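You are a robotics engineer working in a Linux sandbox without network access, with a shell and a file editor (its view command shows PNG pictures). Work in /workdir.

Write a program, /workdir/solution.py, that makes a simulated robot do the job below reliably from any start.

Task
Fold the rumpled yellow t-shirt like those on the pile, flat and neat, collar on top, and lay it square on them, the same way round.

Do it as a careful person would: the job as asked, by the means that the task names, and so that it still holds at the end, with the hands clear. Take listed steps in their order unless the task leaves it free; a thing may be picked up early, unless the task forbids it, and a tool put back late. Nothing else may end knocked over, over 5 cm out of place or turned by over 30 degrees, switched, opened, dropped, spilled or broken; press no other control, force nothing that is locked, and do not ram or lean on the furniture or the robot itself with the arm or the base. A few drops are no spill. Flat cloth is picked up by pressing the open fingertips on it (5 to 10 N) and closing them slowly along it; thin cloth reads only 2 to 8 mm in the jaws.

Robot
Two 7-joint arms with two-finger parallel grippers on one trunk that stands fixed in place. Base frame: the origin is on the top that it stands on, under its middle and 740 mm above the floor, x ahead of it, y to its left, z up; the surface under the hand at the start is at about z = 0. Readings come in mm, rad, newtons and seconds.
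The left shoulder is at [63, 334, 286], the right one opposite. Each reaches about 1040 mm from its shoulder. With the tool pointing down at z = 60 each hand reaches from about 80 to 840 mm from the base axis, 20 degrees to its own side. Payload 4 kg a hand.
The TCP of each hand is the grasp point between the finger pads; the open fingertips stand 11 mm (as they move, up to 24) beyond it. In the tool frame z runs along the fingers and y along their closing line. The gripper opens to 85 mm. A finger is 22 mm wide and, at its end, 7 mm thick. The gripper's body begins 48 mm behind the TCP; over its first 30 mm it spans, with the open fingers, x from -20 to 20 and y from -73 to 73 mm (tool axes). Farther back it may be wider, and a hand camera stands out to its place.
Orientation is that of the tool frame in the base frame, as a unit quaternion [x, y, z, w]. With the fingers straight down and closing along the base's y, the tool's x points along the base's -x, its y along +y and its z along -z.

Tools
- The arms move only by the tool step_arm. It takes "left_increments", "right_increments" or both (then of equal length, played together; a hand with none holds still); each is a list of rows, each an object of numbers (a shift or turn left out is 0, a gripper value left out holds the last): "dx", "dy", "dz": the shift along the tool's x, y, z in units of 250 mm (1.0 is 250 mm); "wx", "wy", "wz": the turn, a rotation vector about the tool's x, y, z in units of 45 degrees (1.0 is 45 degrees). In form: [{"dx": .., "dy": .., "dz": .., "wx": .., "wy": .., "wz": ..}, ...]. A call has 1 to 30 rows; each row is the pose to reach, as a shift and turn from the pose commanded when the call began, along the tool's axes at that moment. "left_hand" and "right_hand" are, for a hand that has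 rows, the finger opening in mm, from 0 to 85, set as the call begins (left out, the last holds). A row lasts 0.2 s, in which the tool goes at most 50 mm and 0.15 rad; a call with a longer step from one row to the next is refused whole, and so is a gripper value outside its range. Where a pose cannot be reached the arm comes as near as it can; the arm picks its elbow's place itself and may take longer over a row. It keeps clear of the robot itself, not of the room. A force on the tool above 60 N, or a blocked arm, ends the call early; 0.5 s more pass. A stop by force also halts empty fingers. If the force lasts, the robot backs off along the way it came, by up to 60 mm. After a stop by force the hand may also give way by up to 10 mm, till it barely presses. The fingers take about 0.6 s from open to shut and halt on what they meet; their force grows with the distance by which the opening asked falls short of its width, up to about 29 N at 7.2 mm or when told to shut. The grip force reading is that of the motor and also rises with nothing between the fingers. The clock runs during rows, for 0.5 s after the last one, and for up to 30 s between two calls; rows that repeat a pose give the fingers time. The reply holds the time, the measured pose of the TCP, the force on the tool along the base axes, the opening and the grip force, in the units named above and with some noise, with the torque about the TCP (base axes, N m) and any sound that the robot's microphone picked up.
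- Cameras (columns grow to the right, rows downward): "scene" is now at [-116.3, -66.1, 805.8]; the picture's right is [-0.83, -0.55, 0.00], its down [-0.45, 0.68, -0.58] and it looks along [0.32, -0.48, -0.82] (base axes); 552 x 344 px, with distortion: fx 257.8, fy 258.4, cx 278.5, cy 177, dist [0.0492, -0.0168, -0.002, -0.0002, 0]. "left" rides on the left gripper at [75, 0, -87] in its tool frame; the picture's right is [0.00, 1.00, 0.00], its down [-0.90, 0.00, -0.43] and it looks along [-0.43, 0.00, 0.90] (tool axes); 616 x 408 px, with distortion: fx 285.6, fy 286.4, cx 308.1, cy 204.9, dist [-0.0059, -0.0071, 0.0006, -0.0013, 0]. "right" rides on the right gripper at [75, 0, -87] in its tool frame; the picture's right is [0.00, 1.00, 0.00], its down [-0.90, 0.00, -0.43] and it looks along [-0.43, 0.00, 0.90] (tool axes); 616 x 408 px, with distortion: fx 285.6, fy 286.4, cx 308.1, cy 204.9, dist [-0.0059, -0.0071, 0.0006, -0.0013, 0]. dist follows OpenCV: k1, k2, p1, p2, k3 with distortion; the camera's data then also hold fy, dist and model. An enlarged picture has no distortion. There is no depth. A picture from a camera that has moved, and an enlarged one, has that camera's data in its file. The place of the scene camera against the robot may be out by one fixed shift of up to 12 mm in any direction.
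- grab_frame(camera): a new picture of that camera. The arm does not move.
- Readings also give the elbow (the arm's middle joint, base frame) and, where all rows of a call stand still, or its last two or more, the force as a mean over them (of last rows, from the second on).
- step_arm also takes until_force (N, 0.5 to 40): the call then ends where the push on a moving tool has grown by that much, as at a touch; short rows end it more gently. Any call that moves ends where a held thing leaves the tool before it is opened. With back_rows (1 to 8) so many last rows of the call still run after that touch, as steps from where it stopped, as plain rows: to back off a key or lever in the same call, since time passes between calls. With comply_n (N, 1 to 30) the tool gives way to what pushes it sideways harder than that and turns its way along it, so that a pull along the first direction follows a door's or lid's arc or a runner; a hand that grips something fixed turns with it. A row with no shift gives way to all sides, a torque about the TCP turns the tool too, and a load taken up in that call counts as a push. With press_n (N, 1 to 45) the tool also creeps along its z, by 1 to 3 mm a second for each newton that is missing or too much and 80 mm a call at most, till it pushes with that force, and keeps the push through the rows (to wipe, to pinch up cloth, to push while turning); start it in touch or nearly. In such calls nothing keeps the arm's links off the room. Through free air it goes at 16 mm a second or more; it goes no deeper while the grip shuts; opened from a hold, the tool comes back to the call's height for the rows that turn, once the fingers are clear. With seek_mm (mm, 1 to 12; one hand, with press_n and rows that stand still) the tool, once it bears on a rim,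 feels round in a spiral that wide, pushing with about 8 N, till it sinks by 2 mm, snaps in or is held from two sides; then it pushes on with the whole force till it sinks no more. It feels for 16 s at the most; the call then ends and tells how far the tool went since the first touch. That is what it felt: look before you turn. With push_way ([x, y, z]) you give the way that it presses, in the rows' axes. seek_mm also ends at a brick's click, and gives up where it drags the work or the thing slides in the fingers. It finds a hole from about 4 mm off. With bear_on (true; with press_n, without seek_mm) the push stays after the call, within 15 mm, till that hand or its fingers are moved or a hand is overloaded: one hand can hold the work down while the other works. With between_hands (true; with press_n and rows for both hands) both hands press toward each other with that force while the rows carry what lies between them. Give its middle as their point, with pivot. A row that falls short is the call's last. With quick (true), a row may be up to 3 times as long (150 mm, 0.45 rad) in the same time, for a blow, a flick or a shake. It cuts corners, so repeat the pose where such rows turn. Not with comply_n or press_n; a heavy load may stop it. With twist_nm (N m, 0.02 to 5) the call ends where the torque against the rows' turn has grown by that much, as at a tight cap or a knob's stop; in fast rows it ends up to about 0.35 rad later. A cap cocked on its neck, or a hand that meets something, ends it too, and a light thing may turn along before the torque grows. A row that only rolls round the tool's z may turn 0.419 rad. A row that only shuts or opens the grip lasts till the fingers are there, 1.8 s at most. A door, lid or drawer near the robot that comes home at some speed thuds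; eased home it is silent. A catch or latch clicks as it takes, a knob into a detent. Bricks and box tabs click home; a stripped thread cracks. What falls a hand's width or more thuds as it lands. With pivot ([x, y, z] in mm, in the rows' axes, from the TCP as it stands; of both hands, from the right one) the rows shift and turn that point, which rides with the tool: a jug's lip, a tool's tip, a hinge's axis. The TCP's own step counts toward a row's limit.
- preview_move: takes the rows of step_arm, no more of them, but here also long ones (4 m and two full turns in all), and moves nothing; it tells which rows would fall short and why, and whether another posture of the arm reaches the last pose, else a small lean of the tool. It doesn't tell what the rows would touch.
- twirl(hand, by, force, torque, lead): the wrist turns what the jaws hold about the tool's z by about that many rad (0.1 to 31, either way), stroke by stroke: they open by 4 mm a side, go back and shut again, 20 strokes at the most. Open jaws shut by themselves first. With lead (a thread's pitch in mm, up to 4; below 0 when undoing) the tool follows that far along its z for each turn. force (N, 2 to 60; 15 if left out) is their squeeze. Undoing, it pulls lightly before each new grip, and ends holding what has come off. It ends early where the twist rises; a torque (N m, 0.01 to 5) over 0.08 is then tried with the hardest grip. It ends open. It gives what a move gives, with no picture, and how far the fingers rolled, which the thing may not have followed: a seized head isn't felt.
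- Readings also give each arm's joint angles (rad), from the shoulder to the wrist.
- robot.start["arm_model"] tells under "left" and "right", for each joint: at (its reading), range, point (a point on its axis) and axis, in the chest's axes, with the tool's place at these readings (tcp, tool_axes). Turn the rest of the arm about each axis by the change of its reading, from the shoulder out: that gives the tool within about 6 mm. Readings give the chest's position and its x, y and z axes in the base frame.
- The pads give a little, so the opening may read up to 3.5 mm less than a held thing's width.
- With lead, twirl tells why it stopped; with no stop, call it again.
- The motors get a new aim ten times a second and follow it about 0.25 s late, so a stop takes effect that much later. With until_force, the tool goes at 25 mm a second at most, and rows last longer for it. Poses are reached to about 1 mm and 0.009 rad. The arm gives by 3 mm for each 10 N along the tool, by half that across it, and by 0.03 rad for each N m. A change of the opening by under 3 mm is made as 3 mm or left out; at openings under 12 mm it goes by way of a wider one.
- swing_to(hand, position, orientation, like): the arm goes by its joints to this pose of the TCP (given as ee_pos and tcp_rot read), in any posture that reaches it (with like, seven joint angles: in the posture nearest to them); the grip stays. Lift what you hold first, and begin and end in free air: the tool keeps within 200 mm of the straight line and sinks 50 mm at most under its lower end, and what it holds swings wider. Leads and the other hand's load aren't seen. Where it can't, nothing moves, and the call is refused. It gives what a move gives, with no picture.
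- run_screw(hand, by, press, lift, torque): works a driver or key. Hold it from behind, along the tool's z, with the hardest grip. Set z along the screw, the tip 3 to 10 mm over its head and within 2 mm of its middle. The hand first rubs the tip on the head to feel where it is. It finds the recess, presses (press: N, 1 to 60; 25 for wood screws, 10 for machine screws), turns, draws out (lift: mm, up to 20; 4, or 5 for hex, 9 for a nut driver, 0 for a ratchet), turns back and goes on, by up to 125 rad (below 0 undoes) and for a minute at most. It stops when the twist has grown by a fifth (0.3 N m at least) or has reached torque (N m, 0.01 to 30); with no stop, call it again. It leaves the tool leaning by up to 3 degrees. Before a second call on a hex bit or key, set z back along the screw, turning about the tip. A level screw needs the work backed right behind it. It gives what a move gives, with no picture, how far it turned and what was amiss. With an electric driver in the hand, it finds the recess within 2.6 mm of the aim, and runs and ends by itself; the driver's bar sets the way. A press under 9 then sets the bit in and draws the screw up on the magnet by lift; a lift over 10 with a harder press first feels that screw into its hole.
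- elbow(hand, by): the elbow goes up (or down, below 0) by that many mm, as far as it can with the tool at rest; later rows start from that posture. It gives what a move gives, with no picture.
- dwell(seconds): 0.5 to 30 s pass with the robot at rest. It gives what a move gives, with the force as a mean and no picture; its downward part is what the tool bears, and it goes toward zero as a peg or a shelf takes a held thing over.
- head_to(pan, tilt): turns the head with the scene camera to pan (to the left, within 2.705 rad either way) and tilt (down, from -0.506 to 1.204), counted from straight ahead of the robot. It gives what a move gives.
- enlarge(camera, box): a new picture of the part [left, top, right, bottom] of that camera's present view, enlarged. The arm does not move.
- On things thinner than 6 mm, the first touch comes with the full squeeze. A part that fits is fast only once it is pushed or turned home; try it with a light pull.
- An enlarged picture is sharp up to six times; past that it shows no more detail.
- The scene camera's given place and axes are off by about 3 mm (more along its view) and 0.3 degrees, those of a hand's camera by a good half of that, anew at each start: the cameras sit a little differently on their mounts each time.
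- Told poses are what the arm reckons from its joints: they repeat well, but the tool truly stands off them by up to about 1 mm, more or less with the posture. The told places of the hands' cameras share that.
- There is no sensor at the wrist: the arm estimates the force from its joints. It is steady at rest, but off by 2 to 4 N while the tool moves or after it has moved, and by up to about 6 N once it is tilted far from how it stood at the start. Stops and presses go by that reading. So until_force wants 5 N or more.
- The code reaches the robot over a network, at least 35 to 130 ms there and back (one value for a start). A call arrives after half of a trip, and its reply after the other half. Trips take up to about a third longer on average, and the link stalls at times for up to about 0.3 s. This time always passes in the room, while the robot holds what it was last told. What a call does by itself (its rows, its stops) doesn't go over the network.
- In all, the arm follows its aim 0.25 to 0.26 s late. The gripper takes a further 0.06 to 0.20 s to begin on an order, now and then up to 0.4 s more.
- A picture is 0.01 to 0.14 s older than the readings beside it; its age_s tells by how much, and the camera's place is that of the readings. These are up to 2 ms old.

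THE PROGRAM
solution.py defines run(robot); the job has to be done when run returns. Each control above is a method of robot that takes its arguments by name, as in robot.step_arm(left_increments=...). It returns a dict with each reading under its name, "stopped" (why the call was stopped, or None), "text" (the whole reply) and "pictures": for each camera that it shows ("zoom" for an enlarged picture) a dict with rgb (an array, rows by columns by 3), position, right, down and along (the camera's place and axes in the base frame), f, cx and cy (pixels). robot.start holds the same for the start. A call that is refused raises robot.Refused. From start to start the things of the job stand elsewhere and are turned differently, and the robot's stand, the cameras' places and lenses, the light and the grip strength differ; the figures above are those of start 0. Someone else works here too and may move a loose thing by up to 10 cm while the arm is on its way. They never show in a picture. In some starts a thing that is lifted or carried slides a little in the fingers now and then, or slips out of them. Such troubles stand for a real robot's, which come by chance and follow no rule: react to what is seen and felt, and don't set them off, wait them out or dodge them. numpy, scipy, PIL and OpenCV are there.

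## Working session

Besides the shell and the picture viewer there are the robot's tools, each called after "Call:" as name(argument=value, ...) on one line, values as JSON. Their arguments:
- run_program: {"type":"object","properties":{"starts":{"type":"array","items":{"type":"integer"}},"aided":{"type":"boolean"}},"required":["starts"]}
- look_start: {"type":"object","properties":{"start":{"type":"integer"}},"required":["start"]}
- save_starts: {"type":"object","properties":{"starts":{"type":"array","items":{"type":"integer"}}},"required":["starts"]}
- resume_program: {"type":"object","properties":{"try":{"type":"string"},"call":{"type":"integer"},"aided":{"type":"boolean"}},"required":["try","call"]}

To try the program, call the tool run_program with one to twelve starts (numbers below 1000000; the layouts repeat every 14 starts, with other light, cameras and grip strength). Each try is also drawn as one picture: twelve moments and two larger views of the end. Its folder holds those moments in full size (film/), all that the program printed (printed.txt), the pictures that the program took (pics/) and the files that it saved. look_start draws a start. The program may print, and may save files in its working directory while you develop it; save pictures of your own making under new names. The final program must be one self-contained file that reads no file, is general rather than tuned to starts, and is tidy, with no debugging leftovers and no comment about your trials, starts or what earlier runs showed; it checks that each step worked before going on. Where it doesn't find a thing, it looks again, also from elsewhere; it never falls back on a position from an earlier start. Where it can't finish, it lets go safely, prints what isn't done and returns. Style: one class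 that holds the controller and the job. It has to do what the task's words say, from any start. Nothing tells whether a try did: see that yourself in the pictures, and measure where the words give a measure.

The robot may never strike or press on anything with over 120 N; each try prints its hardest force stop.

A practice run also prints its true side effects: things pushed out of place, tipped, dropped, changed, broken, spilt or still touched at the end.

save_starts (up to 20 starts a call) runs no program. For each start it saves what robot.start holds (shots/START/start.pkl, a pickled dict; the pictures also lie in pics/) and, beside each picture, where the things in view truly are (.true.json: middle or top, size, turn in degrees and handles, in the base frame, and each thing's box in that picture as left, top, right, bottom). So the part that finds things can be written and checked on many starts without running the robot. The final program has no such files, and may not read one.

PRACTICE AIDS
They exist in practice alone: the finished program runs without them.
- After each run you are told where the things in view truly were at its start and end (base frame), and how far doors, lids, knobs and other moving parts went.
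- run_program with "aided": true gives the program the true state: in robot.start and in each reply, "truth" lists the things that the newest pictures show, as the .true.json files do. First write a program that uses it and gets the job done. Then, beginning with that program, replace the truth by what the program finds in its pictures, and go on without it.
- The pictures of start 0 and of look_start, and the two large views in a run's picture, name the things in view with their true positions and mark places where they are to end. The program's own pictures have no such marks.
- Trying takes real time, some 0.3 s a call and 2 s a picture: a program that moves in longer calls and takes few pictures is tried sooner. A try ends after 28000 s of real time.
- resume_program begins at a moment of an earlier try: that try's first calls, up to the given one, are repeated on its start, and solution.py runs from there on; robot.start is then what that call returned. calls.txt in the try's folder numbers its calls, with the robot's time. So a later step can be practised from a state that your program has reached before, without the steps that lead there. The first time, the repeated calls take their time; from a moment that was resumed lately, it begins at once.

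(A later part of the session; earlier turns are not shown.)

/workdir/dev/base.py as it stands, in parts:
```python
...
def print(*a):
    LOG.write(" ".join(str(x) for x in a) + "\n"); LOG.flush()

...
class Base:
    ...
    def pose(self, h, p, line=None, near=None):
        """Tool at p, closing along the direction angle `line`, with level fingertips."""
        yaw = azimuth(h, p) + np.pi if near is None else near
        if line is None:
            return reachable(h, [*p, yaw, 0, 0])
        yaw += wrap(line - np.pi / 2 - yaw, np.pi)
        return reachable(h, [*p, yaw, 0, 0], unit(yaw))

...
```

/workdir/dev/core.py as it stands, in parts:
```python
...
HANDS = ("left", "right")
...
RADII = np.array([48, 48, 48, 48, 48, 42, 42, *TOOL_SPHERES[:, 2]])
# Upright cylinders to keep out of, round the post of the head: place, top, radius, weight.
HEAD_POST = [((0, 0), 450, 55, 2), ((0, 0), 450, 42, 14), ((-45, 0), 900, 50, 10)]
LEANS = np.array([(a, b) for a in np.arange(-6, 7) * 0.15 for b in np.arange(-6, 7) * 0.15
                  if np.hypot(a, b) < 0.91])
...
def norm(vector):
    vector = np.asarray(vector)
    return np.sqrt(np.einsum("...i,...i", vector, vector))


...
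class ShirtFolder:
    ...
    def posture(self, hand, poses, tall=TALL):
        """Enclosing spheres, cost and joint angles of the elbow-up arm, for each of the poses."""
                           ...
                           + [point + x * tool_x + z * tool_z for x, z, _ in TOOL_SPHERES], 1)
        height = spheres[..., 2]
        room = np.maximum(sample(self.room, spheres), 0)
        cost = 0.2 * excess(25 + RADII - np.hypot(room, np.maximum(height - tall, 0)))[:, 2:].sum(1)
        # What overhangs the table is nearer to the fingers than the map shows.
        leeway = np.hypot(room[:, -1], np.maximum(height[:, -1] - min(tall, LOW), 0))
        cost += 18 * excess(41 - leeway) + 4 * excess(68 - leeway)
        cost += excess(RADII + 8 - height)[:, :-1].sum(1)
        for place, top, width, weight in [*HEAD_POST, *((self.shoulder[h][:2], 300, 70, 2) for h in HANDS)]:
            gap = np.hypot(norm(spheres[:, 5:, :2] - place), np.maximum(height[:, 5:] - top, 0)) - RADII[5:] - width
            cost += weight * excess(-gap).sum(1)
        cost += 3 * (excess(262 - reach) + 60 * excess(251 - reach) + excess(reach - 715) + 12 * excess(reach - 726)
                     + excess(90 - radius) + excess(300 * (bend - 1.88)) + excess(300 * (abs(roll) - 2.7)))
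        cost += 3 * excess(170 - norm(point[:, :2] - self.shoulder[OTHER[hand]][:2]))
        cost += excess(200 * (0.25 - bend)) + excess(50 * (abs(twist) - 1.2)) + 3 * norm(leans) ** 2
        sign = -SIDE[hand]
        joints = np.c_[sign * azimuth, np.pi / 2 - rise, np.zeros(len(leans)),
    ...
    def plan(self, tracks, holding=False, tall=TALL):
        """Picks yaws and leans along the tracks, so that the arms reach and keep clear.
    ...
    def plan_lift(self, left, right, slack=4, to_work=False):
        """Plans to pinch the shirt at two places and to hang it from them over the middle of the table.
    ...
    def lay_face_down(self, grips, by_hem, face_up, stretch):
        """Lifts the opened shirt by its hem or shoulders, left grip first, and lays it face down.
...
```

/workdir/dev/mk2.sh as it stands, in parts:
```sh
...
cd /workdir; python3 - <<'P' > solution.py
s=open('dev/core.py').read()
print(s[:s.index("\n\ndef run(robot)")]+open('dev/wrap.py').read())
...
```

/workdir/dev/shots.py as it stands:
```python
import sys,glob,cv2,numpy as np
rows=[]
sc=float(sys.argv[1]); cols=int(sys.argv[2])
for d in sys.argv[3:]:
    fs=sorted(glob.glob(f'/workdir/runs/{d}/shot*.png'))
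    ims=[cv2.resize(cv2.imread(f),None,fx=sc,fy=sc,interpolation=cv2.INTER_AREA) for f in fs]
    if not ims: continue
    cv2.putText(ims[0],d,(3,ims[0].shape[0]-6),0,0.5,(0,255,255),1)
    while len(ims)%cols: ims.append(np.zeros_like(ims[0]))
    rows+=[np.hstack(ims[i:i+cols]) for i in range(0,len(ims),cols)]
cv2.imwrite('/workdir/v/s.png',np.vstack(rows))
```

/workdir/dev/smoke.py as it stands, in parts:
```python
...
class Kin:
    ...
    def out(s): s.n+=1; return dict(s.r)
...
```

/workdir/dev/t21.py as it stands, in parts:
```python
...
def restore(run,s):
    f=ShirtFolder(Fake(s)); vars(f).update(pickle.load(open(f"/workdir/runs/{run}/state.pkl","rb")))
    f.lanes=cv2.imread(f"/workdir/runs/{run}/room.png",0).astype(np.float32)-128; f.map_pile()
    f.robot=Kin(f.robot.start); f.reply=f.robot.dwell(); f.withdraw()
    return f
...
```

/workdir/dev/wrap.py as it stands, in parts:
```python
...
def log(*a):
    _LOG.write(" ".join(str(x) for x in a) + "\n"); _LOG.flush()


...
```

View /workdir/v/s.png

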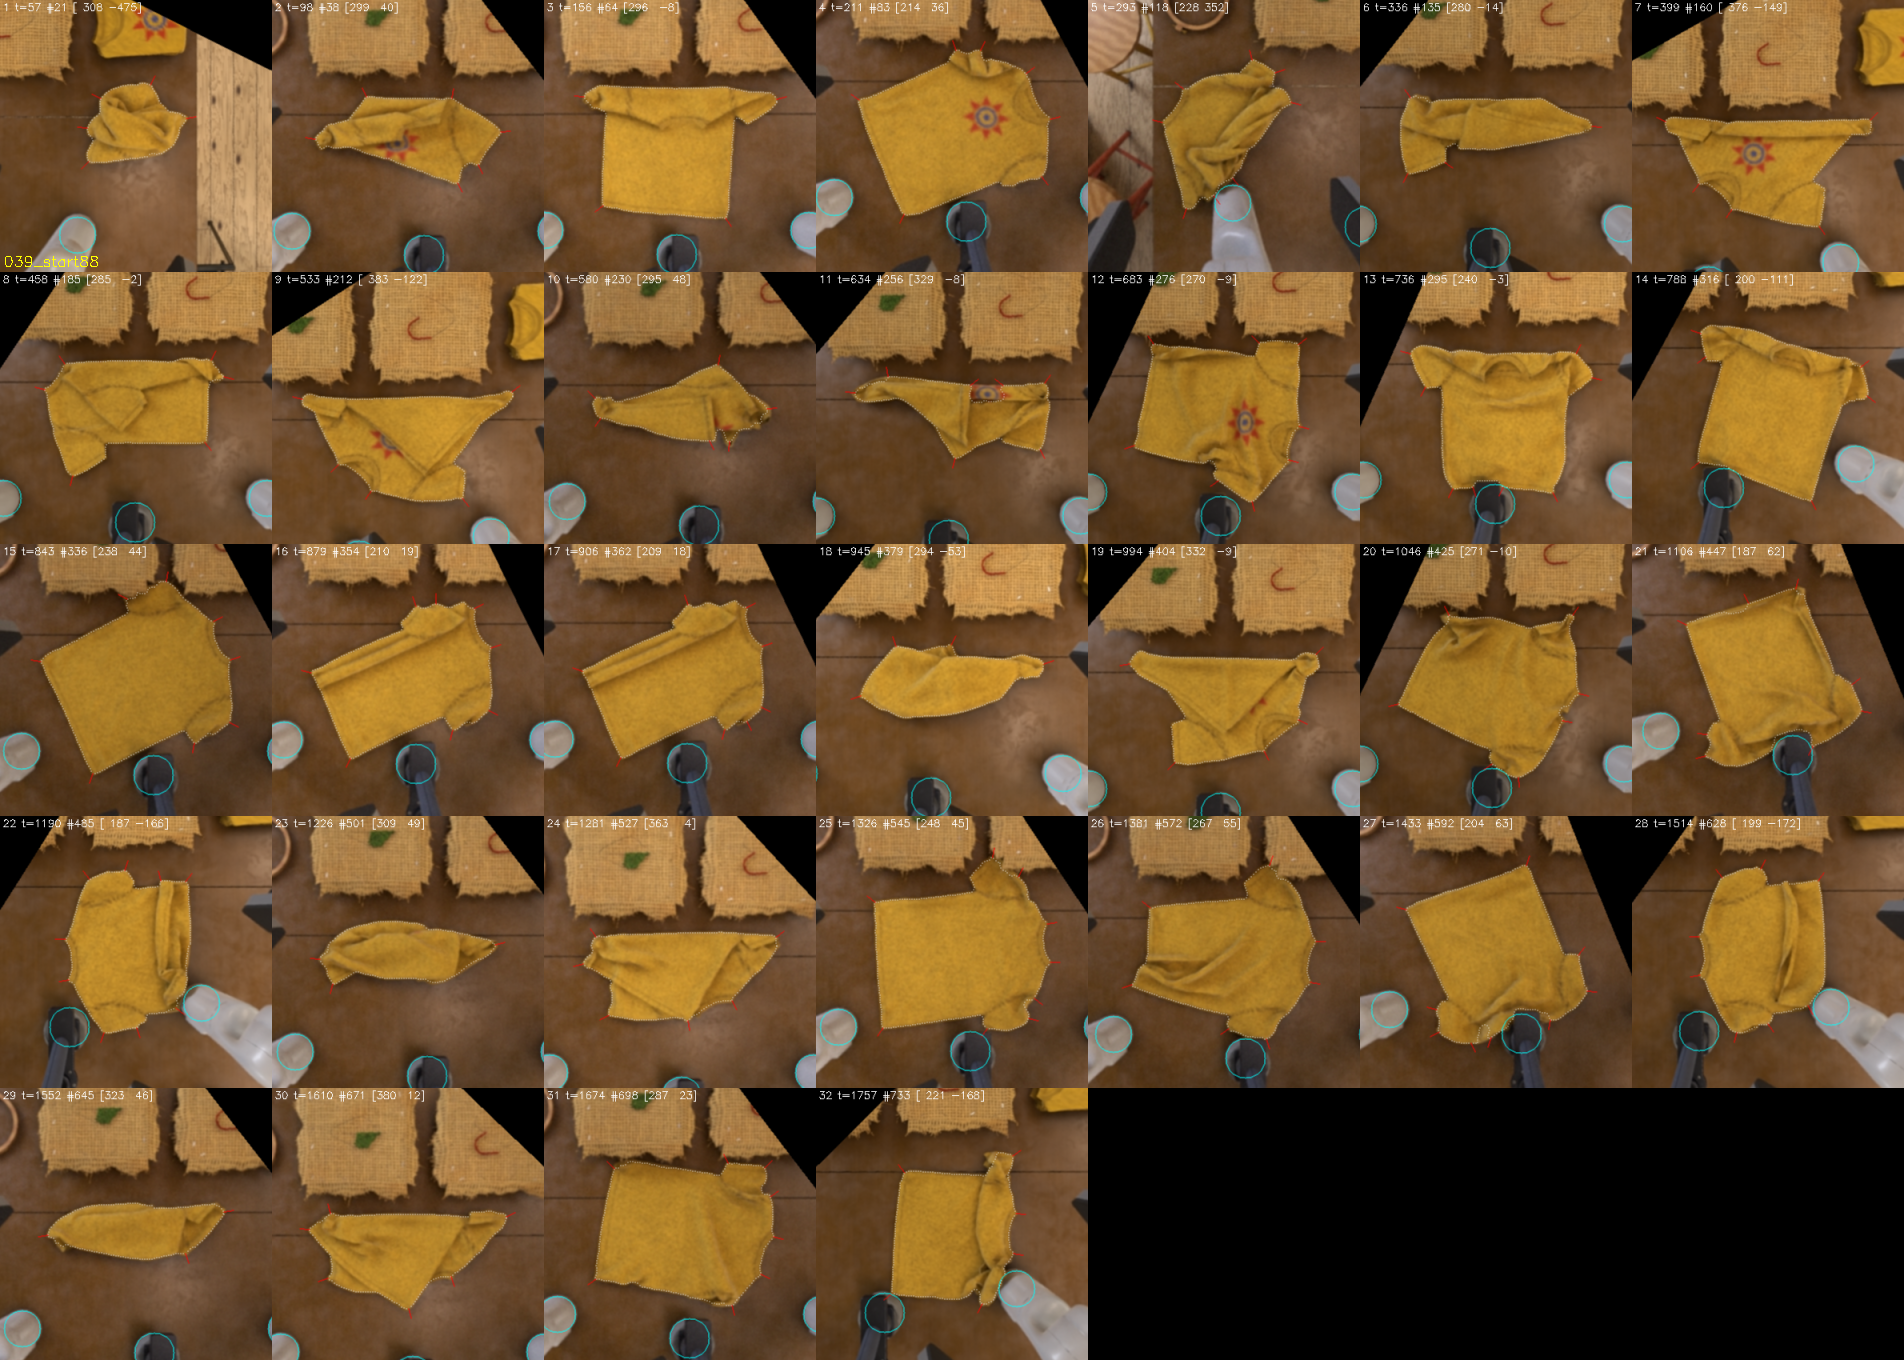

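```bash
cd /workdir; export OMP_NUM_THREADS=1; rm -f v/s.png; python3 dev/shots.py 0.8 7 039_start60; grep -E "> (lay_down|finish_lay|lay_face_down|draw_out|fold|lift) |TROUBLE in (finish|pinch|fold_s|lift)|< flaws|< overlap" runs/039_start60/log.txt | cut -c1-170 | tail -75
```

```text
[356s 1600r] > finish_lay ({cost=40.70}, [ 249.5 -160. ])
   < overlap 0.53
[390s 1750r] > lift ({cost=42.69}, 38, 6)
[420s 1854r] > lay_down (365.50, 420)
[420s 1855r] > finish_lay ({cost=19.08}, [169.44  72.15])
   < overlap 0.83
   < flaws ([ 280.73 -158.12    1.74], {sides=36.30 top=7.12 hem=77.13 sleeves=78.96})
[445s 2053r] > lay_face_down (((82.99, 185.04, 28, 2.19), (347.14, 249.32, 28, 1.29)), False, False, False)
[445s 2053r] > lift ({cost=38.01}, 32, 0)
[469s 2181r] > lay_down (260.93, 390, ((0.10, -1.47), (0.39, -1.18), (0.69, -0.88), (0.98, -0.59), (1.28, -0.29), (1.57, 0.00), (1.86, 0.29), (2.16, 0.59), (2.45, 0.88)),
[469s 2182r] > finish_lay ({cost=14.61}, [198.5 -16. ])
   < overlap 0.73
[494s 2339r] > lay_face_down (((25.94, 146.94, 28, 3.24), (51.97, -115.16, 28, 3.24)), True, False, True)
[494s 2340r] > lift ({cost=26.37}, 38, 6)
[520s 2491r] > lay_down (390.51, 420)
[520s 2492r] > finish_lay ({cost=41.98}, [185. -16.])
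   < overlap 0.55
[562s 2611r] > lay_face_down (((200.48, -58.97, 28, 4.36), (417.69, -138.12, 28, 4.36)), True, False, True)
[562s 2611r] > lift ({cost=116.65}, 32, 10)
[595s 2719r] > finish_lay ({cost=16.55}, [235.37   7.22])
   < overlap 0.90
   < flaws ([178.93 212.72  -1.19], {sides=4.34 top=9.76 hem=10.75 sleeves=83.50})
[627s 2793r] > lay_face_down (((303.29, 244.82, 28, 1.97), (66.71, 144.93, 28, 1.97)), True, True, True)
[627s 2793r] > lift ({cost=58.40}, 32, 10)
[656s 2914r] > lay_down (260.03, 430, ((0.10, 1.67), (0.39, 1.96), (0.69, 2.26), (0.98, 2.55), (1.28, 2.85), (1.57, 3.14), (1.86, 3.44), (2.16, 3.73), (2.45, 4.02)), 0)
[656s 2915r] > finish_lay ({cost=101.76}, [208.31 210.66])
  TROUBLE in finish_lay an arm was held up
   < overlap 0.42
[711s 3309r] > draw_out ((393.65, 297.08, 28, 0.26))
   < overlap 0.39
[749s 3451r] > lift ({cost=4.66}, 38, 6)
[771s 3514r] > lay_down (471.40, 330)
[771s 3514r] > finish_lay ({cost=15.21}, [225.5   8. ])
   < overlap 0.76
[806s 3586r] > lay_face_down (((113.72, 122.98, 28, 3.02), (80.15, -151.17, 28, 3.02)), True, False, True)
[806s 3586r] > lift ({cost=26.66}, 32, 10)
[827s 3657r] > finish_lay ({cost=48.58}, [235.37   7.22])
   < overlap 0.91
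   < flaws ([170.92 214.52  -1.2 ], {sides=7.89 top=4.38 hem=-1.89 sleeves=72.93})
[855s 3720r] > lay_face_down (((317.79, 261.26, 28, 1.93), (41.02, 157.58, 28, 1.93)), True, False, False)
[855s 3720r] > lift ({cost=20.88}, 32, 0)
[886s 3809r] > finish_lay ({cost=20.47}, [235.37   7.22])
   < overlap 0.91
   < flaws ([161.19 223.25  -1.22], {sides=5.33 top=5.27 hem=2.89 sleeves=73.69})
[915s 3888r] > lay_face_down (((413.21, -78.42, 28, -0.77), (162.61, -179.01, 28, -1.67)), False, False, False)
[915s 3888r] > lift ({cost=69.81}, 32, 0)
  TROUBLE in pinch something is in the way of the fingers
  TROUBLE in lift something is in the way of the fingers
   < overlap 0.91
   < flaws ([161.54 223.39  -1.23], {sides=5.52 top=5.11 hem=3.61 sleeves=73.40})
[964s 3955r] > lay_face_down (((304.92, 260.00, 28, 1.94), (37.24, 156.54, 28, 1.94)), True, False, False)
[964s 3955r] > lift ({cost=21.12}, 32, 0)
[994s 4076r] > finish_lay ({cost=20.37}, [235.37   7.22])
   < overlap 0.91
   < flaws ([156.19 227.45  -1.24], {sides=5.71 top=5.64 hem=7.55 sleeves=71.26})
[1024s 4154r] > lay_face_down (((304.59, 256.84, 28, 1.91), (29.10, 158.87, 28, 1.91)), True, False, False)
[1024s 4154r] > lift ({cost=23.92}, 32, 0)
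[1051s 4228r] > finish_lay ({cost=22.66}, [235.37   7.22])
   < overlap 0.91
   < flaws ([157.71 226.46  -1.24], {sides=6.30 top=4.44 hem=6.65 sleeves=69.12})
[1079s 4303r] > lay_face_down (((405.42, -82.24, 28, -0.79), (150.89, -173.03, 28, -1.69)), False, False, False)
[1079s 4303r] > lay_face_down (((306.59, 254.84, 28, 1.91), (31.10, 156.87, 28, 1.91)), True, False, False)
[1079s 4304r] > lift ({cost=23.62}, 32, 0)
[1110s 4421r] > finish_lay ({cost=22.66}, [235.37   7.22])
   < overlap 0.91
   < flaws ([161.36 228.39  -1.26], {sides=5.64 top=5.94 hem=8.57 sleeves=70.40})
[1138s 4511r] > lay_face_down (((403.58, -86.09, 28, -0.81), (149.11, -175.05, 28, -1.71)), False, False, False)
[1138s 4511r] > lay_face_down (((310.47, 252.24, 28, 1.90), (32.38, 156.74, 28, 1.90)), True, False, False)
[1138s 4511r] > lift ({cost=24.36}, 32, 0)
[1165s 4592r] > finish_lay ({cost=23.54}, [235.37   7.22])
   < overlap 0.91
   < flaws ([155.9  235.04  -1.24], {sides=5.11 top=5.69 hem=12.94 sleeves=68.22})
[1193s 4719r] > fold ({cost=38.68}, 26, the side)
[1242s 4879r] > fold ({cost=25.22}, 26, the side)
[1280s 5079r] > fold ({cost=238.53}, 38, the hem)
```

View /workdir/v/s.png

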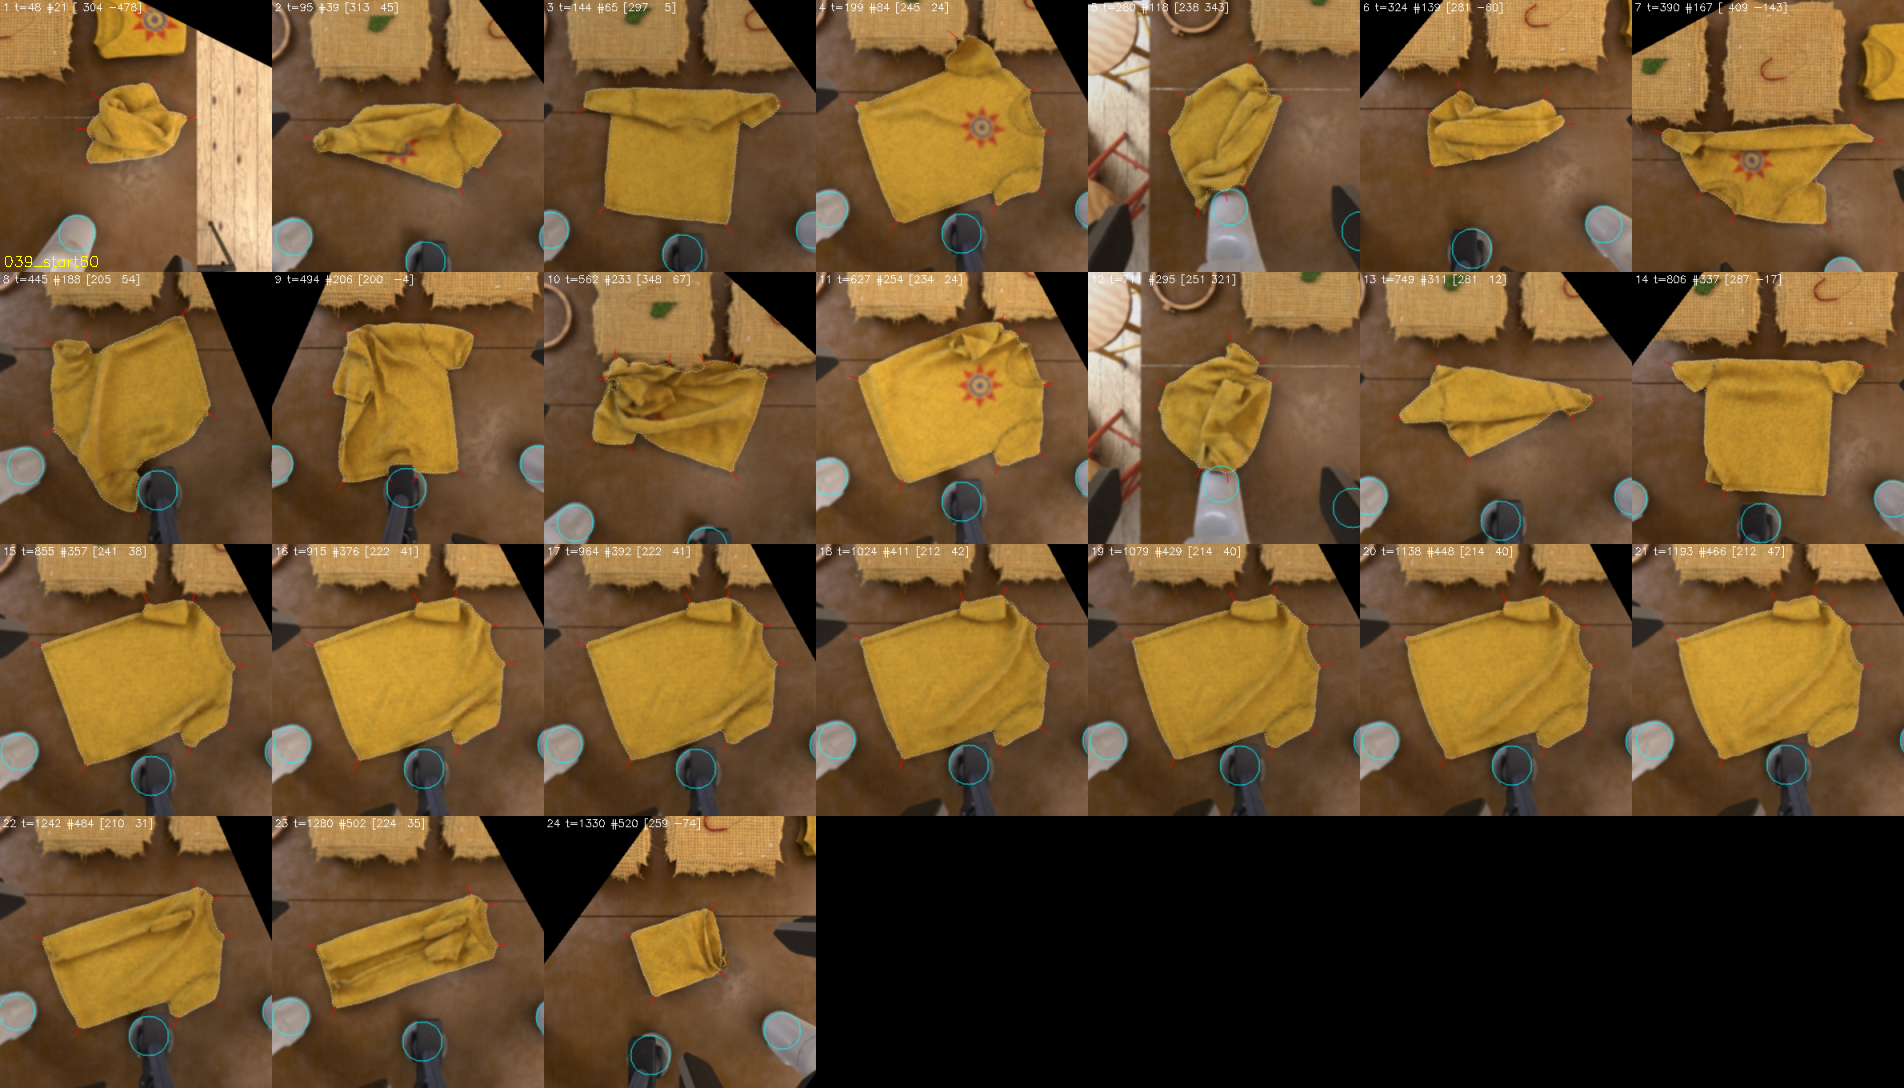

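```bash
cd /workdir; cat dev/t21.py; cat dev/dry.py; cat dev/off.py; cat dev/t30.py
```

```text
import sys,re; sys.path.insert(0,'/workdir/dev')
from smoke import *
def restore(run,s):
    f=ShirtFolder(Fake(s)); vars(f).update(pickle.load(open(f"/workdir/runs/{run}/state.pkl","rb")))
    f.lanes=cv2.imread(f"/workdir/runs/{run}/room.png",0).astype(np.float32)-128; f.map_pile()
    f.robot=Kin(f.robot.start); f.reply=f.robot.dwell(); f.withdraw()
    return f
if __name__=='__main__':
    f=restore('035_start50',0)
    m=f.robot.start['arm_model']['left']; print(np.array(m['point']),np.array(m['axis']),m['at'],m['tcp'],f.shoulder)
    L=open('/workdir/runs/035_start50/log.txt').read()
    g=eval(re.findall(r'> lay_face_down \((\(\(.*\)\)), True, True',L)[0]); print(g)
    for tw in (False,True):
        p=f.plan_lift(*g[::-1],5,tw); print(p.cost)
        P=p.poses['left'][p.marks[2]-1:p.marks[4]+1]
        sp,c,j=f.posture('left',P); print(np.c_[P,c,j,norm(sp[:,7]-f.shoulder['left'])])
"""Runs solution.py's job on the kinematic fake with scripted sights. usage: dry.py start [attempts]"""
import sys,os; sys.path.insert(0,'/workdir/dev')
from smoke import *
os.makedirs(f'/tmp/dry{sys.argv[1]}',exist_ok=True); os.chdir(f'/tmp/dry{sys.argv[1]}')
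import importlib.util
sp=importlib.util.spec_from_file_location('sol','/workdir/solution.py'); sol=importlib.util.module_from_spec(sp); sp.loader.exec_module(sol)
s=int(sys.argv[1])
g,heap,pic=setup(s)
k=Kin(g.robot.start); k.head_to=lambda **a:k.out(); k.enlarge=lambda **a:{}; k.grab_frame=lambda camera:{'pictures':{camera:pic}}
f=sol.Dev(sol.Spy(k)) if hasattr(sol,'Dev') else sol.ShirtFolder(k)
rect=np.array([(-1,-1),(1,-1),(1,1),(-1,1)])*[92,111]
S=pickle.load(open('/tmp/samples.pkl','rb')); rnd=np.random.default_rng(s)
def survey():
    f.pile=g.pile; f.lanes=g.lanes; f.map_pile(); f.shirt_at=heap.middle
f.survey=survey
n=[0]; bad=[int(sys.argv[2]) if len(sys.argv)>2 else 0]
def find(height=5,view=0):
    n[0]+=1; i=n[0]
    if height==16: n[0]=0; return synth(f,to_table(f.work,rect+[0,319]))
    if height==8: f.k=getattr(f,'k',0)+1; return synth(f,to_table(f.work,f.pattern(94,1000 if f.k%2 else 94)))
    if i==1: return synth(f,heap.outline)
    if i<6:
        q=S[rnd.integers(len(S))]; return synth(f,q[2]-q[7]+f.work_middle,q[3],q[4])
    return synth(f,to_table(f.work,f.pattern()))
f.find_shirt=find
def view(near,top,without=None,back=130):
    f.look_at(near,400,back); fr=f.pile.frame+[*rnd.normal(0,4,2),0.02]
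    off=0
    if f.laden and bad[0]: bad[0]-=1; off=40
    return pic,synth(f,to_table(fr,rect),4700,to_table(fr,f.pile.emblem+off))
f.view_pile=view; f.yellow_things=lambda *a:[]
if len(sys.argv)>2: f.do_job()
else: sol.job(f)
if hasattr(sol,'Dev'):
    sol._LOG.flush()
    print(''.join(l[:150].rstrip('\n')+'\n' for l in open('log.txt') if ' > ' in l and any(w in l for w in ('draw_out','lay_face','choose_pair','fold ','push','turn_over','clear','let_go')) or 'TROUBLE' in l))
import sys,pickle,time; sys.path.insert(0,'/workdir/dev')
from viz import *
import core
from core import *
np.set_printoptions(precision=2,suppress=True,linewidth=200)
class Fake:
    def __init__(s,n): s.start=pickle.load(open(f'/workdir/shots/{n%14}/start.pkl','rb'))
    def dwell(s,**k): return s.start
def setup(s,talk=False):
    f=ShirtFolder(Fake(s))
    pic=load(sorted(glob.glob(f'/workdir/runs/009_start{s}/pics/*_scene.png'))[-1])
    th=f.yellow_things(pic,30)
    if talk: print(s,[(np.round(t.middle),int(t.area),round(float(t.squareness),2),t.ink) for t in th])
    pile=max(th,key=lambda t:t.ink); heap=min(th,key=lambda t:t.ink)
    fr,size=f.packet_frame(pile,bearing(np.array(pile.box[0])-pile.emblem))
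    tr=json.load(open(f'/workdir/shots/{s}/pics/000_scene.true.json'))['things']
    fr[:2]=[o for o in tr if o['name'].startswith('folded')][0]['centre'][:2]
    f.pile=SimpleNamespace(frame=fr,size=np.array([185.,223]),top=38,ink=4700,emblem=np.array([0,-35.]))
    if talk: print(fr,size)
    f.map_table(pic,heap); f.shirt_at=heap.middle
    return f,heap,pic
def up(v,x0=-150,x1=990,y0=-800,y1=860):
    i=lambda a,o:int((a-o)/2)
    return np.ascontiguousarray(v[i(y0,-1000):i(y1,-1000),i(x0,-250):i(x1,-250)].transpose(1,0,2)[::-1,::-1])
def px(p): return tuple(int(round(a)) for a in (np.asarray(p)[:2]-ORIGIN)/CELL)
import sys; sys.path.insert(0,'/workdir/dev')
from t21 import *
ims=[]
for run in sys.argv[1:]:
    s=int(run.split('start')[1])%14
    f=restore(run,s); old=f.work
    t=time.time(); f.choose_work_place()
    w=f.work
    print(run,s,old,'->',w,'d=%.0f s=%.0f'%tuple(-to_frame(w,np.zeros(2))),round(time.time()-t),'site',round(f.site_costs(w[None,:2],w[2])[0]),[round(c) for c in f.work_costs(w)],flush=True)
```

```bash
cd /workdir; export OMP_NUM_THREADS=1; cp dev/core.py dev/core_v8.py; python3 - <<'P'
s=open('dev/core.py').read()
s=s.replace("""# Upright cylinders to keep out of, round the post of the head: place, top, radius, weight.
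HEAD_POST = [((0, 0), 450, 55, 2), ((0, 0), 450, 42, 14), ((-45, 0), 900, 50, 10)]
""","""# Upright cylinders to keep out of, round the post of the head: place, top, radius, weight.
HEAD_POST = [((0, 0), 450, 55, 2), ((0, 0), 450, 42, 14), ((-45, 0), 900, 50, 10)]
""")
s=s.replace("*((self.shoulder[h][:2], 300, 70, 2) for h in HANDS)]","*((self.shoulder[h][:2], 290, 68, 40) for h in HANDS)]")
open('dev/core.py','w').write(s)
P
cat > dev/t32.py <<'P'
import sys; sys.path.insert(0,'/workdir/dev')
from t21 import *
for run in sys.argv[1:]:
    s=int(run.split('start')[1])%14
    L=open(f'/workdir/runs/{run}/log.txt').read()
    f=restore(run,s); print(run,f.work)
    for m in re.findall(r'> lay_face_down \((\(\(.*\)\), \w+, \w+, \w+)\)',L):
        a=eval(m); f=restore(run,s); out=[]
        def lift(plan,o,st):
            out.append(f'lift {plan.cost:.0f}'); f.pose={h:p[plan.marks[-1]] for h,p in plan.poses.items()}
            return norm((f.pose['left']-f.pose['right'])[:2])
        def fin(plan,mid): out.append(f'lay {plan.cost:.0f} L{np.round(plan.poses["left"][plan.marks[-4]][:2])} R{np.round(plan.poses["right"][plan.marks[-4]][:2])} mid {np.round(mid)}')
        f.lift=lift; f.finish_lay=fin
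        r=f.lay_face_down(list(a[0]),*a[1:])
        print(np.round(np.array(a[0])[:,:2]).tolist(),'hem' if a[1] else 'sh','up' if a[2] else 'down','->',r,*out,flush=True)
P
python3 dev/t32.py 039_start88 039_start60 039_start74
```

```text
039_start88 [152.   216.    -1.19]
[[130.0, 173.0], [100.0, -113.0]] hem down -> hem to work lift 30 lay 20 L[291. 256.] R[ 29. 150.] mid [234.  12.]
[[295.0, 257.0], [31.0, 150.0]] hem up -> hem lift 60 lay 15 L[374. 122.] R[ 374. -154.] mid [180. -16.]
[[316.0, -179.0], [61.0, -87.0]] sh up -> shoulders lift 5 lay 28 L[374. 115.] R[ 374. -147.] mid [198. -16.]
[[47.0, 96.0], [39.0, -134.0]] hem down -> None
[[376.0, 130.0], [364.0, -142.0]] sh down -> shoulders lift 8 lay 8 L[371. 116.] R[ 374. -148.] mid [198. -16.]
[[72.0, 50.0], [-20.0, -210.0]] hem down -> hem to work lift 59 lay 17 L[286. 253.] R[ 35. 153.] mid [234.  12.]
[[418.0, 104.0], [213.0, 220.0]] hem down -> hem lift 129 lay 37 L[319. 238.] R[384.  18.] mid [165.  71.]
[[404.0, 1.0], [322.0, 252.0]] hem down -> hem lift 13 lay 85 L[374. 113.] R[ 374. -145.] mid [180. -16.]
[[311.0, -169.0], [205.0, 80.0]] sh down -> shoulders lift 6 lay 48 L[ 123. -133.] R[ 379. -133.] mid [254.  40.]
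[[360.0, 229.0], [70.0, 210.0]] hem down -> hem lift 122 lay 35 L[311. 265.] R[389.  -9.] mid [165.  71.]
[[364.0, 231.0], [189.0, 271.0]] hem down -> hem lift 130 lay 68 L[76. 86.] R[249.  20.] mid [228. 236.]
[[408.0, -4.0], [307.0, 274.0]] hem down -> hem lift 17 lay 87 L[374. 129.] R[ 374. -161.] mid [180. -16.]
[[412.0, 180.0], [159.0, 224.0]] hem down -> None
[[373.0, -167.0], [109.0, -113.0]] sh down -> shoulders lift 30 lay 8 L[371. 115.] R[ 374. -147.] mid [198. -16.]
039_start60 [166.   216.    -1.25]
[[126.0, 181.0], [86.0, -101.0]] hem down -> hem to work lift 30 lay 20 L[306. 247.] R[ 41. 159.] mid [235.   7.]
[[315.0, 251.0], [45.0, 156.0]] hem up -> hem lift 61 lay 231 L[-24. 141.] R[193. -32.] mid [209. 205.]
[[83.0, 185.0], [347.0, 249.0]] sh down -> shoulders lift 38 lay 17 L[374. 114.] R[ 374. -152.] mid [198. -16.]
[[26.0, 147.0], [52.0, -115.0]] hem down -> None
[[200.0, -59.0], [418.0, -138.0]] hem down -> hem to work lift 122 lay 22 L[284. 239.] R[ 63. 160.] mid [235.   7.]
[[303.0, 245.0], [67.0, 145.0]] hem up -> hem lift 59 lay 78 L[-16. 132.] R[182. -23.] mid [209. 205.]
[[114.0, 123.0], [80.0, -151.0]] hem down -> hem to work lift 30 lay 19 L[302. 245.] R[ 45. 160.] mid [235.   7.]
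[[318.0, 261.0], [41.0, 158.0]] hem down -> hem to work lift 25 lay 25 L[311. 249.] R[ 36. 157.] mid [235.   7.]
[[413.0, -78.0], [163.0, -179.0]] sh down -> None
[[305.0, 260.0], [37.0, 157.0]] hem down -> hem to work lift 21 lay 21 L[307. 247.] R[ 40. 158.] mid [235.   7.]
[[305.0, 257.0], [29.0, 159.0]] hem down -> hem to work lift 24 lay 23 L[310. 248.] R[ 37. 157.] mid [235.   7.]
[[405.0, -82.0], [151.0, -173.0]] sh down -> None
[[307.0, 255.0], [31.0, 157.0]] hem down -> hem to work lift 24 lay 23 L[310. 248.] R[ 37. 157.] mid [235.   7.]
[[404.0, -86.0], [149.0, -175.0]] sh down -> None
[[310.0, 252.0], [32.0, 157.0]] hem down -> hem to work lift 25 lay 24 L[311. 248.] R[ 36. 157.] mid [235.   7.]
039_start74 [152.   216.    -1.19]
[[126.0, 155.0], [100.0, -121.0]] hem down -> hem to work lift 31 lay 23 L[287. 254.] R[ 34. 152.] mid [234.  12.]
[[292.0, 263.0], [23.0, 150.0]] hem up -> hem lift 61 lay 16 L[374. 126.] R[ 371. -155.] mid [180. -16.]
[[323.0, -144.0], [203.0, 98.0]] sh up -> shoulders lift 5 lay 27 L[374. 115.] R[ 371. -144.] mid [198. -16.]
[[187.0, 181.0], [135.0, -116.0]] hem down -> hem to work lift 30 lay 28 L[298. 258.] R[ 26. 148.] mid [234.  12.]
[[362.0, 166.0], [374.0, -104.0]] sh down -> shoulders lift 6 lay 10 L[371. 115.] R[ 371. -144.] mid [198. -16.]
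[[397.0, 203.0], [161.0, 77.0]] hem down -> hem to work lift 43 lay 22 L[284. 252.] R[ 37. 154.] mid [234.  12.]
[[281.0, 259.0], [17.0, 142.0]] hem down -> hem to work lift 29 lay 26 L[289. 253.] R[ 29. 150.] mid [234.  12.]
[[397.0, -62.0], [151.0, -175.0]] sh down -> shoulders lift 40 lay 9 L[371. 116.] R[ 371. -145.] mid [198. -16.]
[[386.0, 108.0], [380.0, -162.0]] sh down -> shoulders lift 23 lay 10 L[371. 115.] R[ 371. -144.] mid [198. -16.]
[[81.0, 87.0], [347.0, 135.0]] sh down -> shoulders lift 7 lay 9 L[371. 115.] R[ 371. -144.] mid [198. -16.]
[[211.0, 174.0], [195.0, -140.0]] hem down -> hem to work lift 32 lay 32 L[304. 260.] R[ 20. 146.] mid [234.  12.]
[[380.0, 158.0], [380.0, -114.0]] sh up -> shoulders lift 21 lay 43 L[  98. -157.] R[ 362. -160.] mid [230.  16.]
[[361.0, 192.0], [79.0, 197.0]] hem down -> hem lift 71 lay 40 L[312. 260.] R[388.  -4.] mid [165.  71.]
[[409.0, -156.0], [409.0, 126.0]] hem up -> None
```

```bash
cd /workdir; export OMP_NUM_THREADS=1; cat > dev/t33.py <<'P'
import sys; sys.path.insert(0,'/workdir/dev')
from t21 import *
f=restore('039_start88',4)
g=((295.08, 256.58, 28, 1.95), (31.30, 150.39, 28, 1.95))
for tw in (False,True):
    p=f.plan_lift(*g[::-1],5,tw); print(p.cost,p.marks)
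    c={h:f.posture(h,p.poses[h]) for h in HANDS}
    print(np.c_[p.poses['left'],c['left'][1],c['left'][2][:,6],p.poses['right'],c['right'][1],c['right'][2][:,6],p.running])
P
python3 dev/t33.py
```

```text
59.604912036698366 [ 0  5  9 10 11 13 15 17 19]
[[  30.03  148.33  540.      0.38    0.     -0.3     0.27    0.91  130.46 -159.67  540.      6.66    0.      0.3     0.27    2.59    0.54]
 [  28.78  140.43  530.      0.38    0.     -0.3     0.27    0.92  163.38  -74.62  517.67    6.66    0.      0.15    0.07    2.39    1.15]
 [  27.53  129.53  520.      0.38    0.     -0.15    0.07    1.    196.31    7.43  495.34    6.66    0.      0.15    0.07    2.37    1.55]
 [  26.28  121.63  510.      0.38    0.     -0.15    0.07    1.    229.23   89.48  473.01    6.66    0.      0.15    0.07    2.36    1.69]
 [  25.03  113.72  500.      0.38    0.     -0.15    0.07    1.    262.16  171.53  450.67    6.66    0.      0.15    0.07    2.35    1.82]
 [  23.78  105.82  490.      0.38    0.     -0.15    0.07    1.    295.08  250.58  428.34    6.66    0.      0.3     0.27    2.38    2.43]
 [  25.66  114.71  394.5     0.38    0.      0.      0.      1.03  295.08  253.58  348.26    6.66    0.      0.15    0.07    2.36    3.04]
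 [  27.54  126.61  299.      0.38    0.      0.      0.      1.03  295.08  256.58  268.17    6.66    0.      0.      0.      2.33    3.31]
 [  26.42  138.5   203.5     0.38    0.15    0.      0.07    0.7   295.08  256.58  188.09    6.66    0.      0.      0.      2.33    3.64]
 [  26.1   148.32  108.      0.38    0.26    0.1     0.24    0.45  295.08  256.58  108.      6.66    0.     -0.      0.      2.33    4.15]
 [  24.8   147.8    28.      0.38    0.33    0.13    0.42    0.1   295.08  256.58   28.      6.66    0.     -0.      0.      2.33    4.63]
 [  27.62  148.32   70.      0.38    0.3     0.15    0.34    0.36  292.76  255.65   70.      6.66    0.      0.      0.      2.33    4.98]
 [  37.31  155.83  122.5     0.14    0.15    0.15    0.14    1.01  308.78  196.26  122.5     6.42    0.      0.      0.      2.15    5.39]
 [  44.    163.34  175.     -0.11    0.15    0.15    0.14    1.31  324.79  136.88  175.      6.17    0.      0.      0.      1.98    5.52]
 [  66.92  169.13  227.5    -0.35    0.15    0.15    0.14    1.68  324.57   79.22  227.5     5.93    0.      0.      0.      1.79    5.66]
 [  89.85  174.92  280.     -0.6     0.15    0.15    0.14    2.05  324.34   21.56  280.      5.69    0.      0.      0.      1.62    5.79]
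 [ 126.3   171.57  332.5    -0.53    0.15    0.15    0.14    2.18  310.59  -26.96  332.5     5.44    0.      0.      0.      1.42    7.28]
 [ 159.76  168.22  385.     -0.38    0.3     0.15    0.34    1.99  296.83  -75.48  385.      5.2     0.      0.      0.      1.23   14.96]
 [ 203.88  150.45  437.5    -0.25    0.3     0.15    0.34    2.1   275.42 -109.58  437.5     4.95    0.      0.      0.      1.02   31.55]
 [ 248.    132.68  490.     -0.17    0.3     0.15    0.34    2.21  254.   -143.68  490.      4.71    0.      0.      0.      0.8    59.6 ]]
344.00015452949236 [ 0  5  9 10 11 13 15 17 19]
[[  30.03  148.33  540.      3.52    0.     -0.3     0.27   -2.23  130.46 -159.67  540.      6.66    0.      0.3     0.27    2.59    0.54]
 [  28.78  140.43  530.      3.52    0.     -0.3     0.27   -2.22  163.38  -74.62  517.67    6.66    0.      0.15    0.07    2.39    1.15]
 [  27.53  129.53  520.      3.52    0.     -0.15    0.07   -2.14  196.31    7.43  495.34    6.66    0.      0.15    0.07    2.37    1.55]
 [  26.28  121.63  510.      3.52    0.     -0.15    0.07   -2.14  229.23   89.48  473.01    6.66    0.      0.15    0.07    2.36    1.69]
 [  25.03  113.72  500.      3.52    0.     -0.15    0.07   -2.14  262.16  171.53  450.67    6.66    0.      0.15    0.07    2.35    1.95]
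 [  23.78  105.82  490.      3.52    0.     -0.15    0.07   -2.14  295.08  250.58  428.34    6.66    0.      0.3     0.27    2.38    2.56]
 [  25.66  114.71  394.5     3.52    0.      0.      0.     -2.11  295.08  253.58  348.26    6.66    0.      0.15    0.07    2.36    3.16]
 [  27.54  126.61  299.      3.52    0.      0.      0.     -2.11  295.08  256.58  268.17    6.66    0.      0.      0.      2.33    3.43]
 [  26.42  138.5   203.5     3.52    0.15    0.      0.07   -2.44  295.08  256.58  188.09    6.66    0.      0.      0.      2.33    3.77]
 [  26.1   148.32  108.      3.52    0.26    0.1     0.24   -2.69  295.08  256.58  108.      6.66    0.     -0.      0.      2.33    4.28]
 [  24.8   147.8    28.      3.52    0.33    0.13  320.77   -3.04  295.08  256.58   28.      6.66    0.     -0.      0.      2.33  325.11]
 [  30.62  148.32   70.      3.52    0.15    0.15    1.61   -2.47  292.76  255.65   70.      6.66    0.      0.      0.      2.33  327.1 ]
 [  40.31  155.83  122.5     3.28    0.      0.15    0.07   -1.78  308.78  196.26  122.5     6.42    0.      0.      0.      2.15  327.44]
 [  47.    163.34  175.      3.03    0.      0.15    0.07   -1.51  324.79  136.88  175.      6.17    0.      0.      0.      1.98  327.5 ]
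 [  69.92  172.13  227.5     2.79    0.      0.      0.     -1.15  324.57   79.22  227.5     5.93    0.      0.      0.      1.79  327.77]
 [  92.85  177.92  280.      2.54    0.      0.      0.     -0.76  324.34   21.56  280.      5.69    0.      0.      0.      1.62  327.77]
 [ 129.3   174.57  332.5     2.3     0.      0.      0.     -0.31  310.59  -26.96  332.5     5.44    0.      0.      0.      1.42  327.77]
 [ 165.76  171.22  385.      2.06    0.      0.      0.      0.1   296.83  -75.48  385.      5.2     0.      0.      0.      1.23  327.77]
 [ 209.88  153.45  437.5     1.81    0.      0.      0.      0.46  275.42 -109.58  437.5     4.95    0.      0.      0.      1.02  327.77]
 [ 254.    135.68  490.      1.57    0.      0.      0.      0.79  254.   -143.68  490.      4.71    0.      0.      0.      0.8   327.77]
 [ 293.96   92.03  489.17    1.37    0.      0.      0.      0.98  240.   -176.48  489.17    4.51    0.      0.      0.02    0.66  327.8 ]
 [ 333.92   51.39  488.33    1.17    0.     -0.15    0.07    1.24  223.   -209.27  488.33    4.31    0.15    0.      0.07    0.4   328.47]
 [ 369.7    -2.26  487.5     0.97    0.     -0.15    0.07    1.39  213.19 -232.07  487.5     4.11    0.15    0.      0.07    0.26  328.61]
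 [ 402.47  -55.91  486.67    0.77    0.15   -0.15    0.14    1.52  203.38 -254.87  486.67    3.92    0.15    0.      0.07    0.15  329.08]
 [ 427.51 -117.16  485.83    0.58    0.3    -0.15    0.35    1.64  201.29 -270.05  485.83    3.72    0.15    0.      0.07    0.04  329.76]
 [ 452.55 -178.42  485.      0.38    0.45   -0.15    0.8     1.78  199.21 -285.24  485.      3.52    0.15    0.      0.07   -0.05  331.13]
 [ 441.4  -150.57  420.      0.38    0.45   -0.15    6.54    1.69  188.06 -257.39  420.      3.52    0.15    0.      0.07   -0.33  337.96]
 [ 419.1   -94.87  390.      0.38    0.45   -0.15    2.32    1.65  165.76 -201.69  390.      3.52    0.15    0.      0.07   -0.75  340.56]
 [ 395.35  -31.02  322.      0.38    0.3     0.      0.27    1.71  139.   -134.85  322.      3.52    0.15    0.      0.07   -1.06  341.45]
 [ 371.59   35.82  254.      0.38    0.15    0.      0.07    1.87  115.24  -68.    254.      3.52    0.      0.      0.     -0.98  342.1 ]
 [ 347.83  102.66  186.      0.38    0.      0.      0.      2.1    91.48   -1.16  186.      3.52   -0.15    0.      0.2    -0.84  342.88]
 [ 321.07  169.5   118.      0.38    0.      0.      0.      2.21   64.72   65.68  118.      3.52   -0.15    0.      0.43   -0.9   343.35]
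 [ 297.31  236.35   50.      0.38   -0.15    0.      0.07    2.54   37.97  132.52   50.      3.52   -0.15    0.      0.07   -0.95  343.76]
 [ 289.87  254.91   32.      0.38   -0.15    0.      0.07    2.61   30.53  151.09   32.      3.52   -0.15    0.      0.17   -0.96  344.  ]]
```

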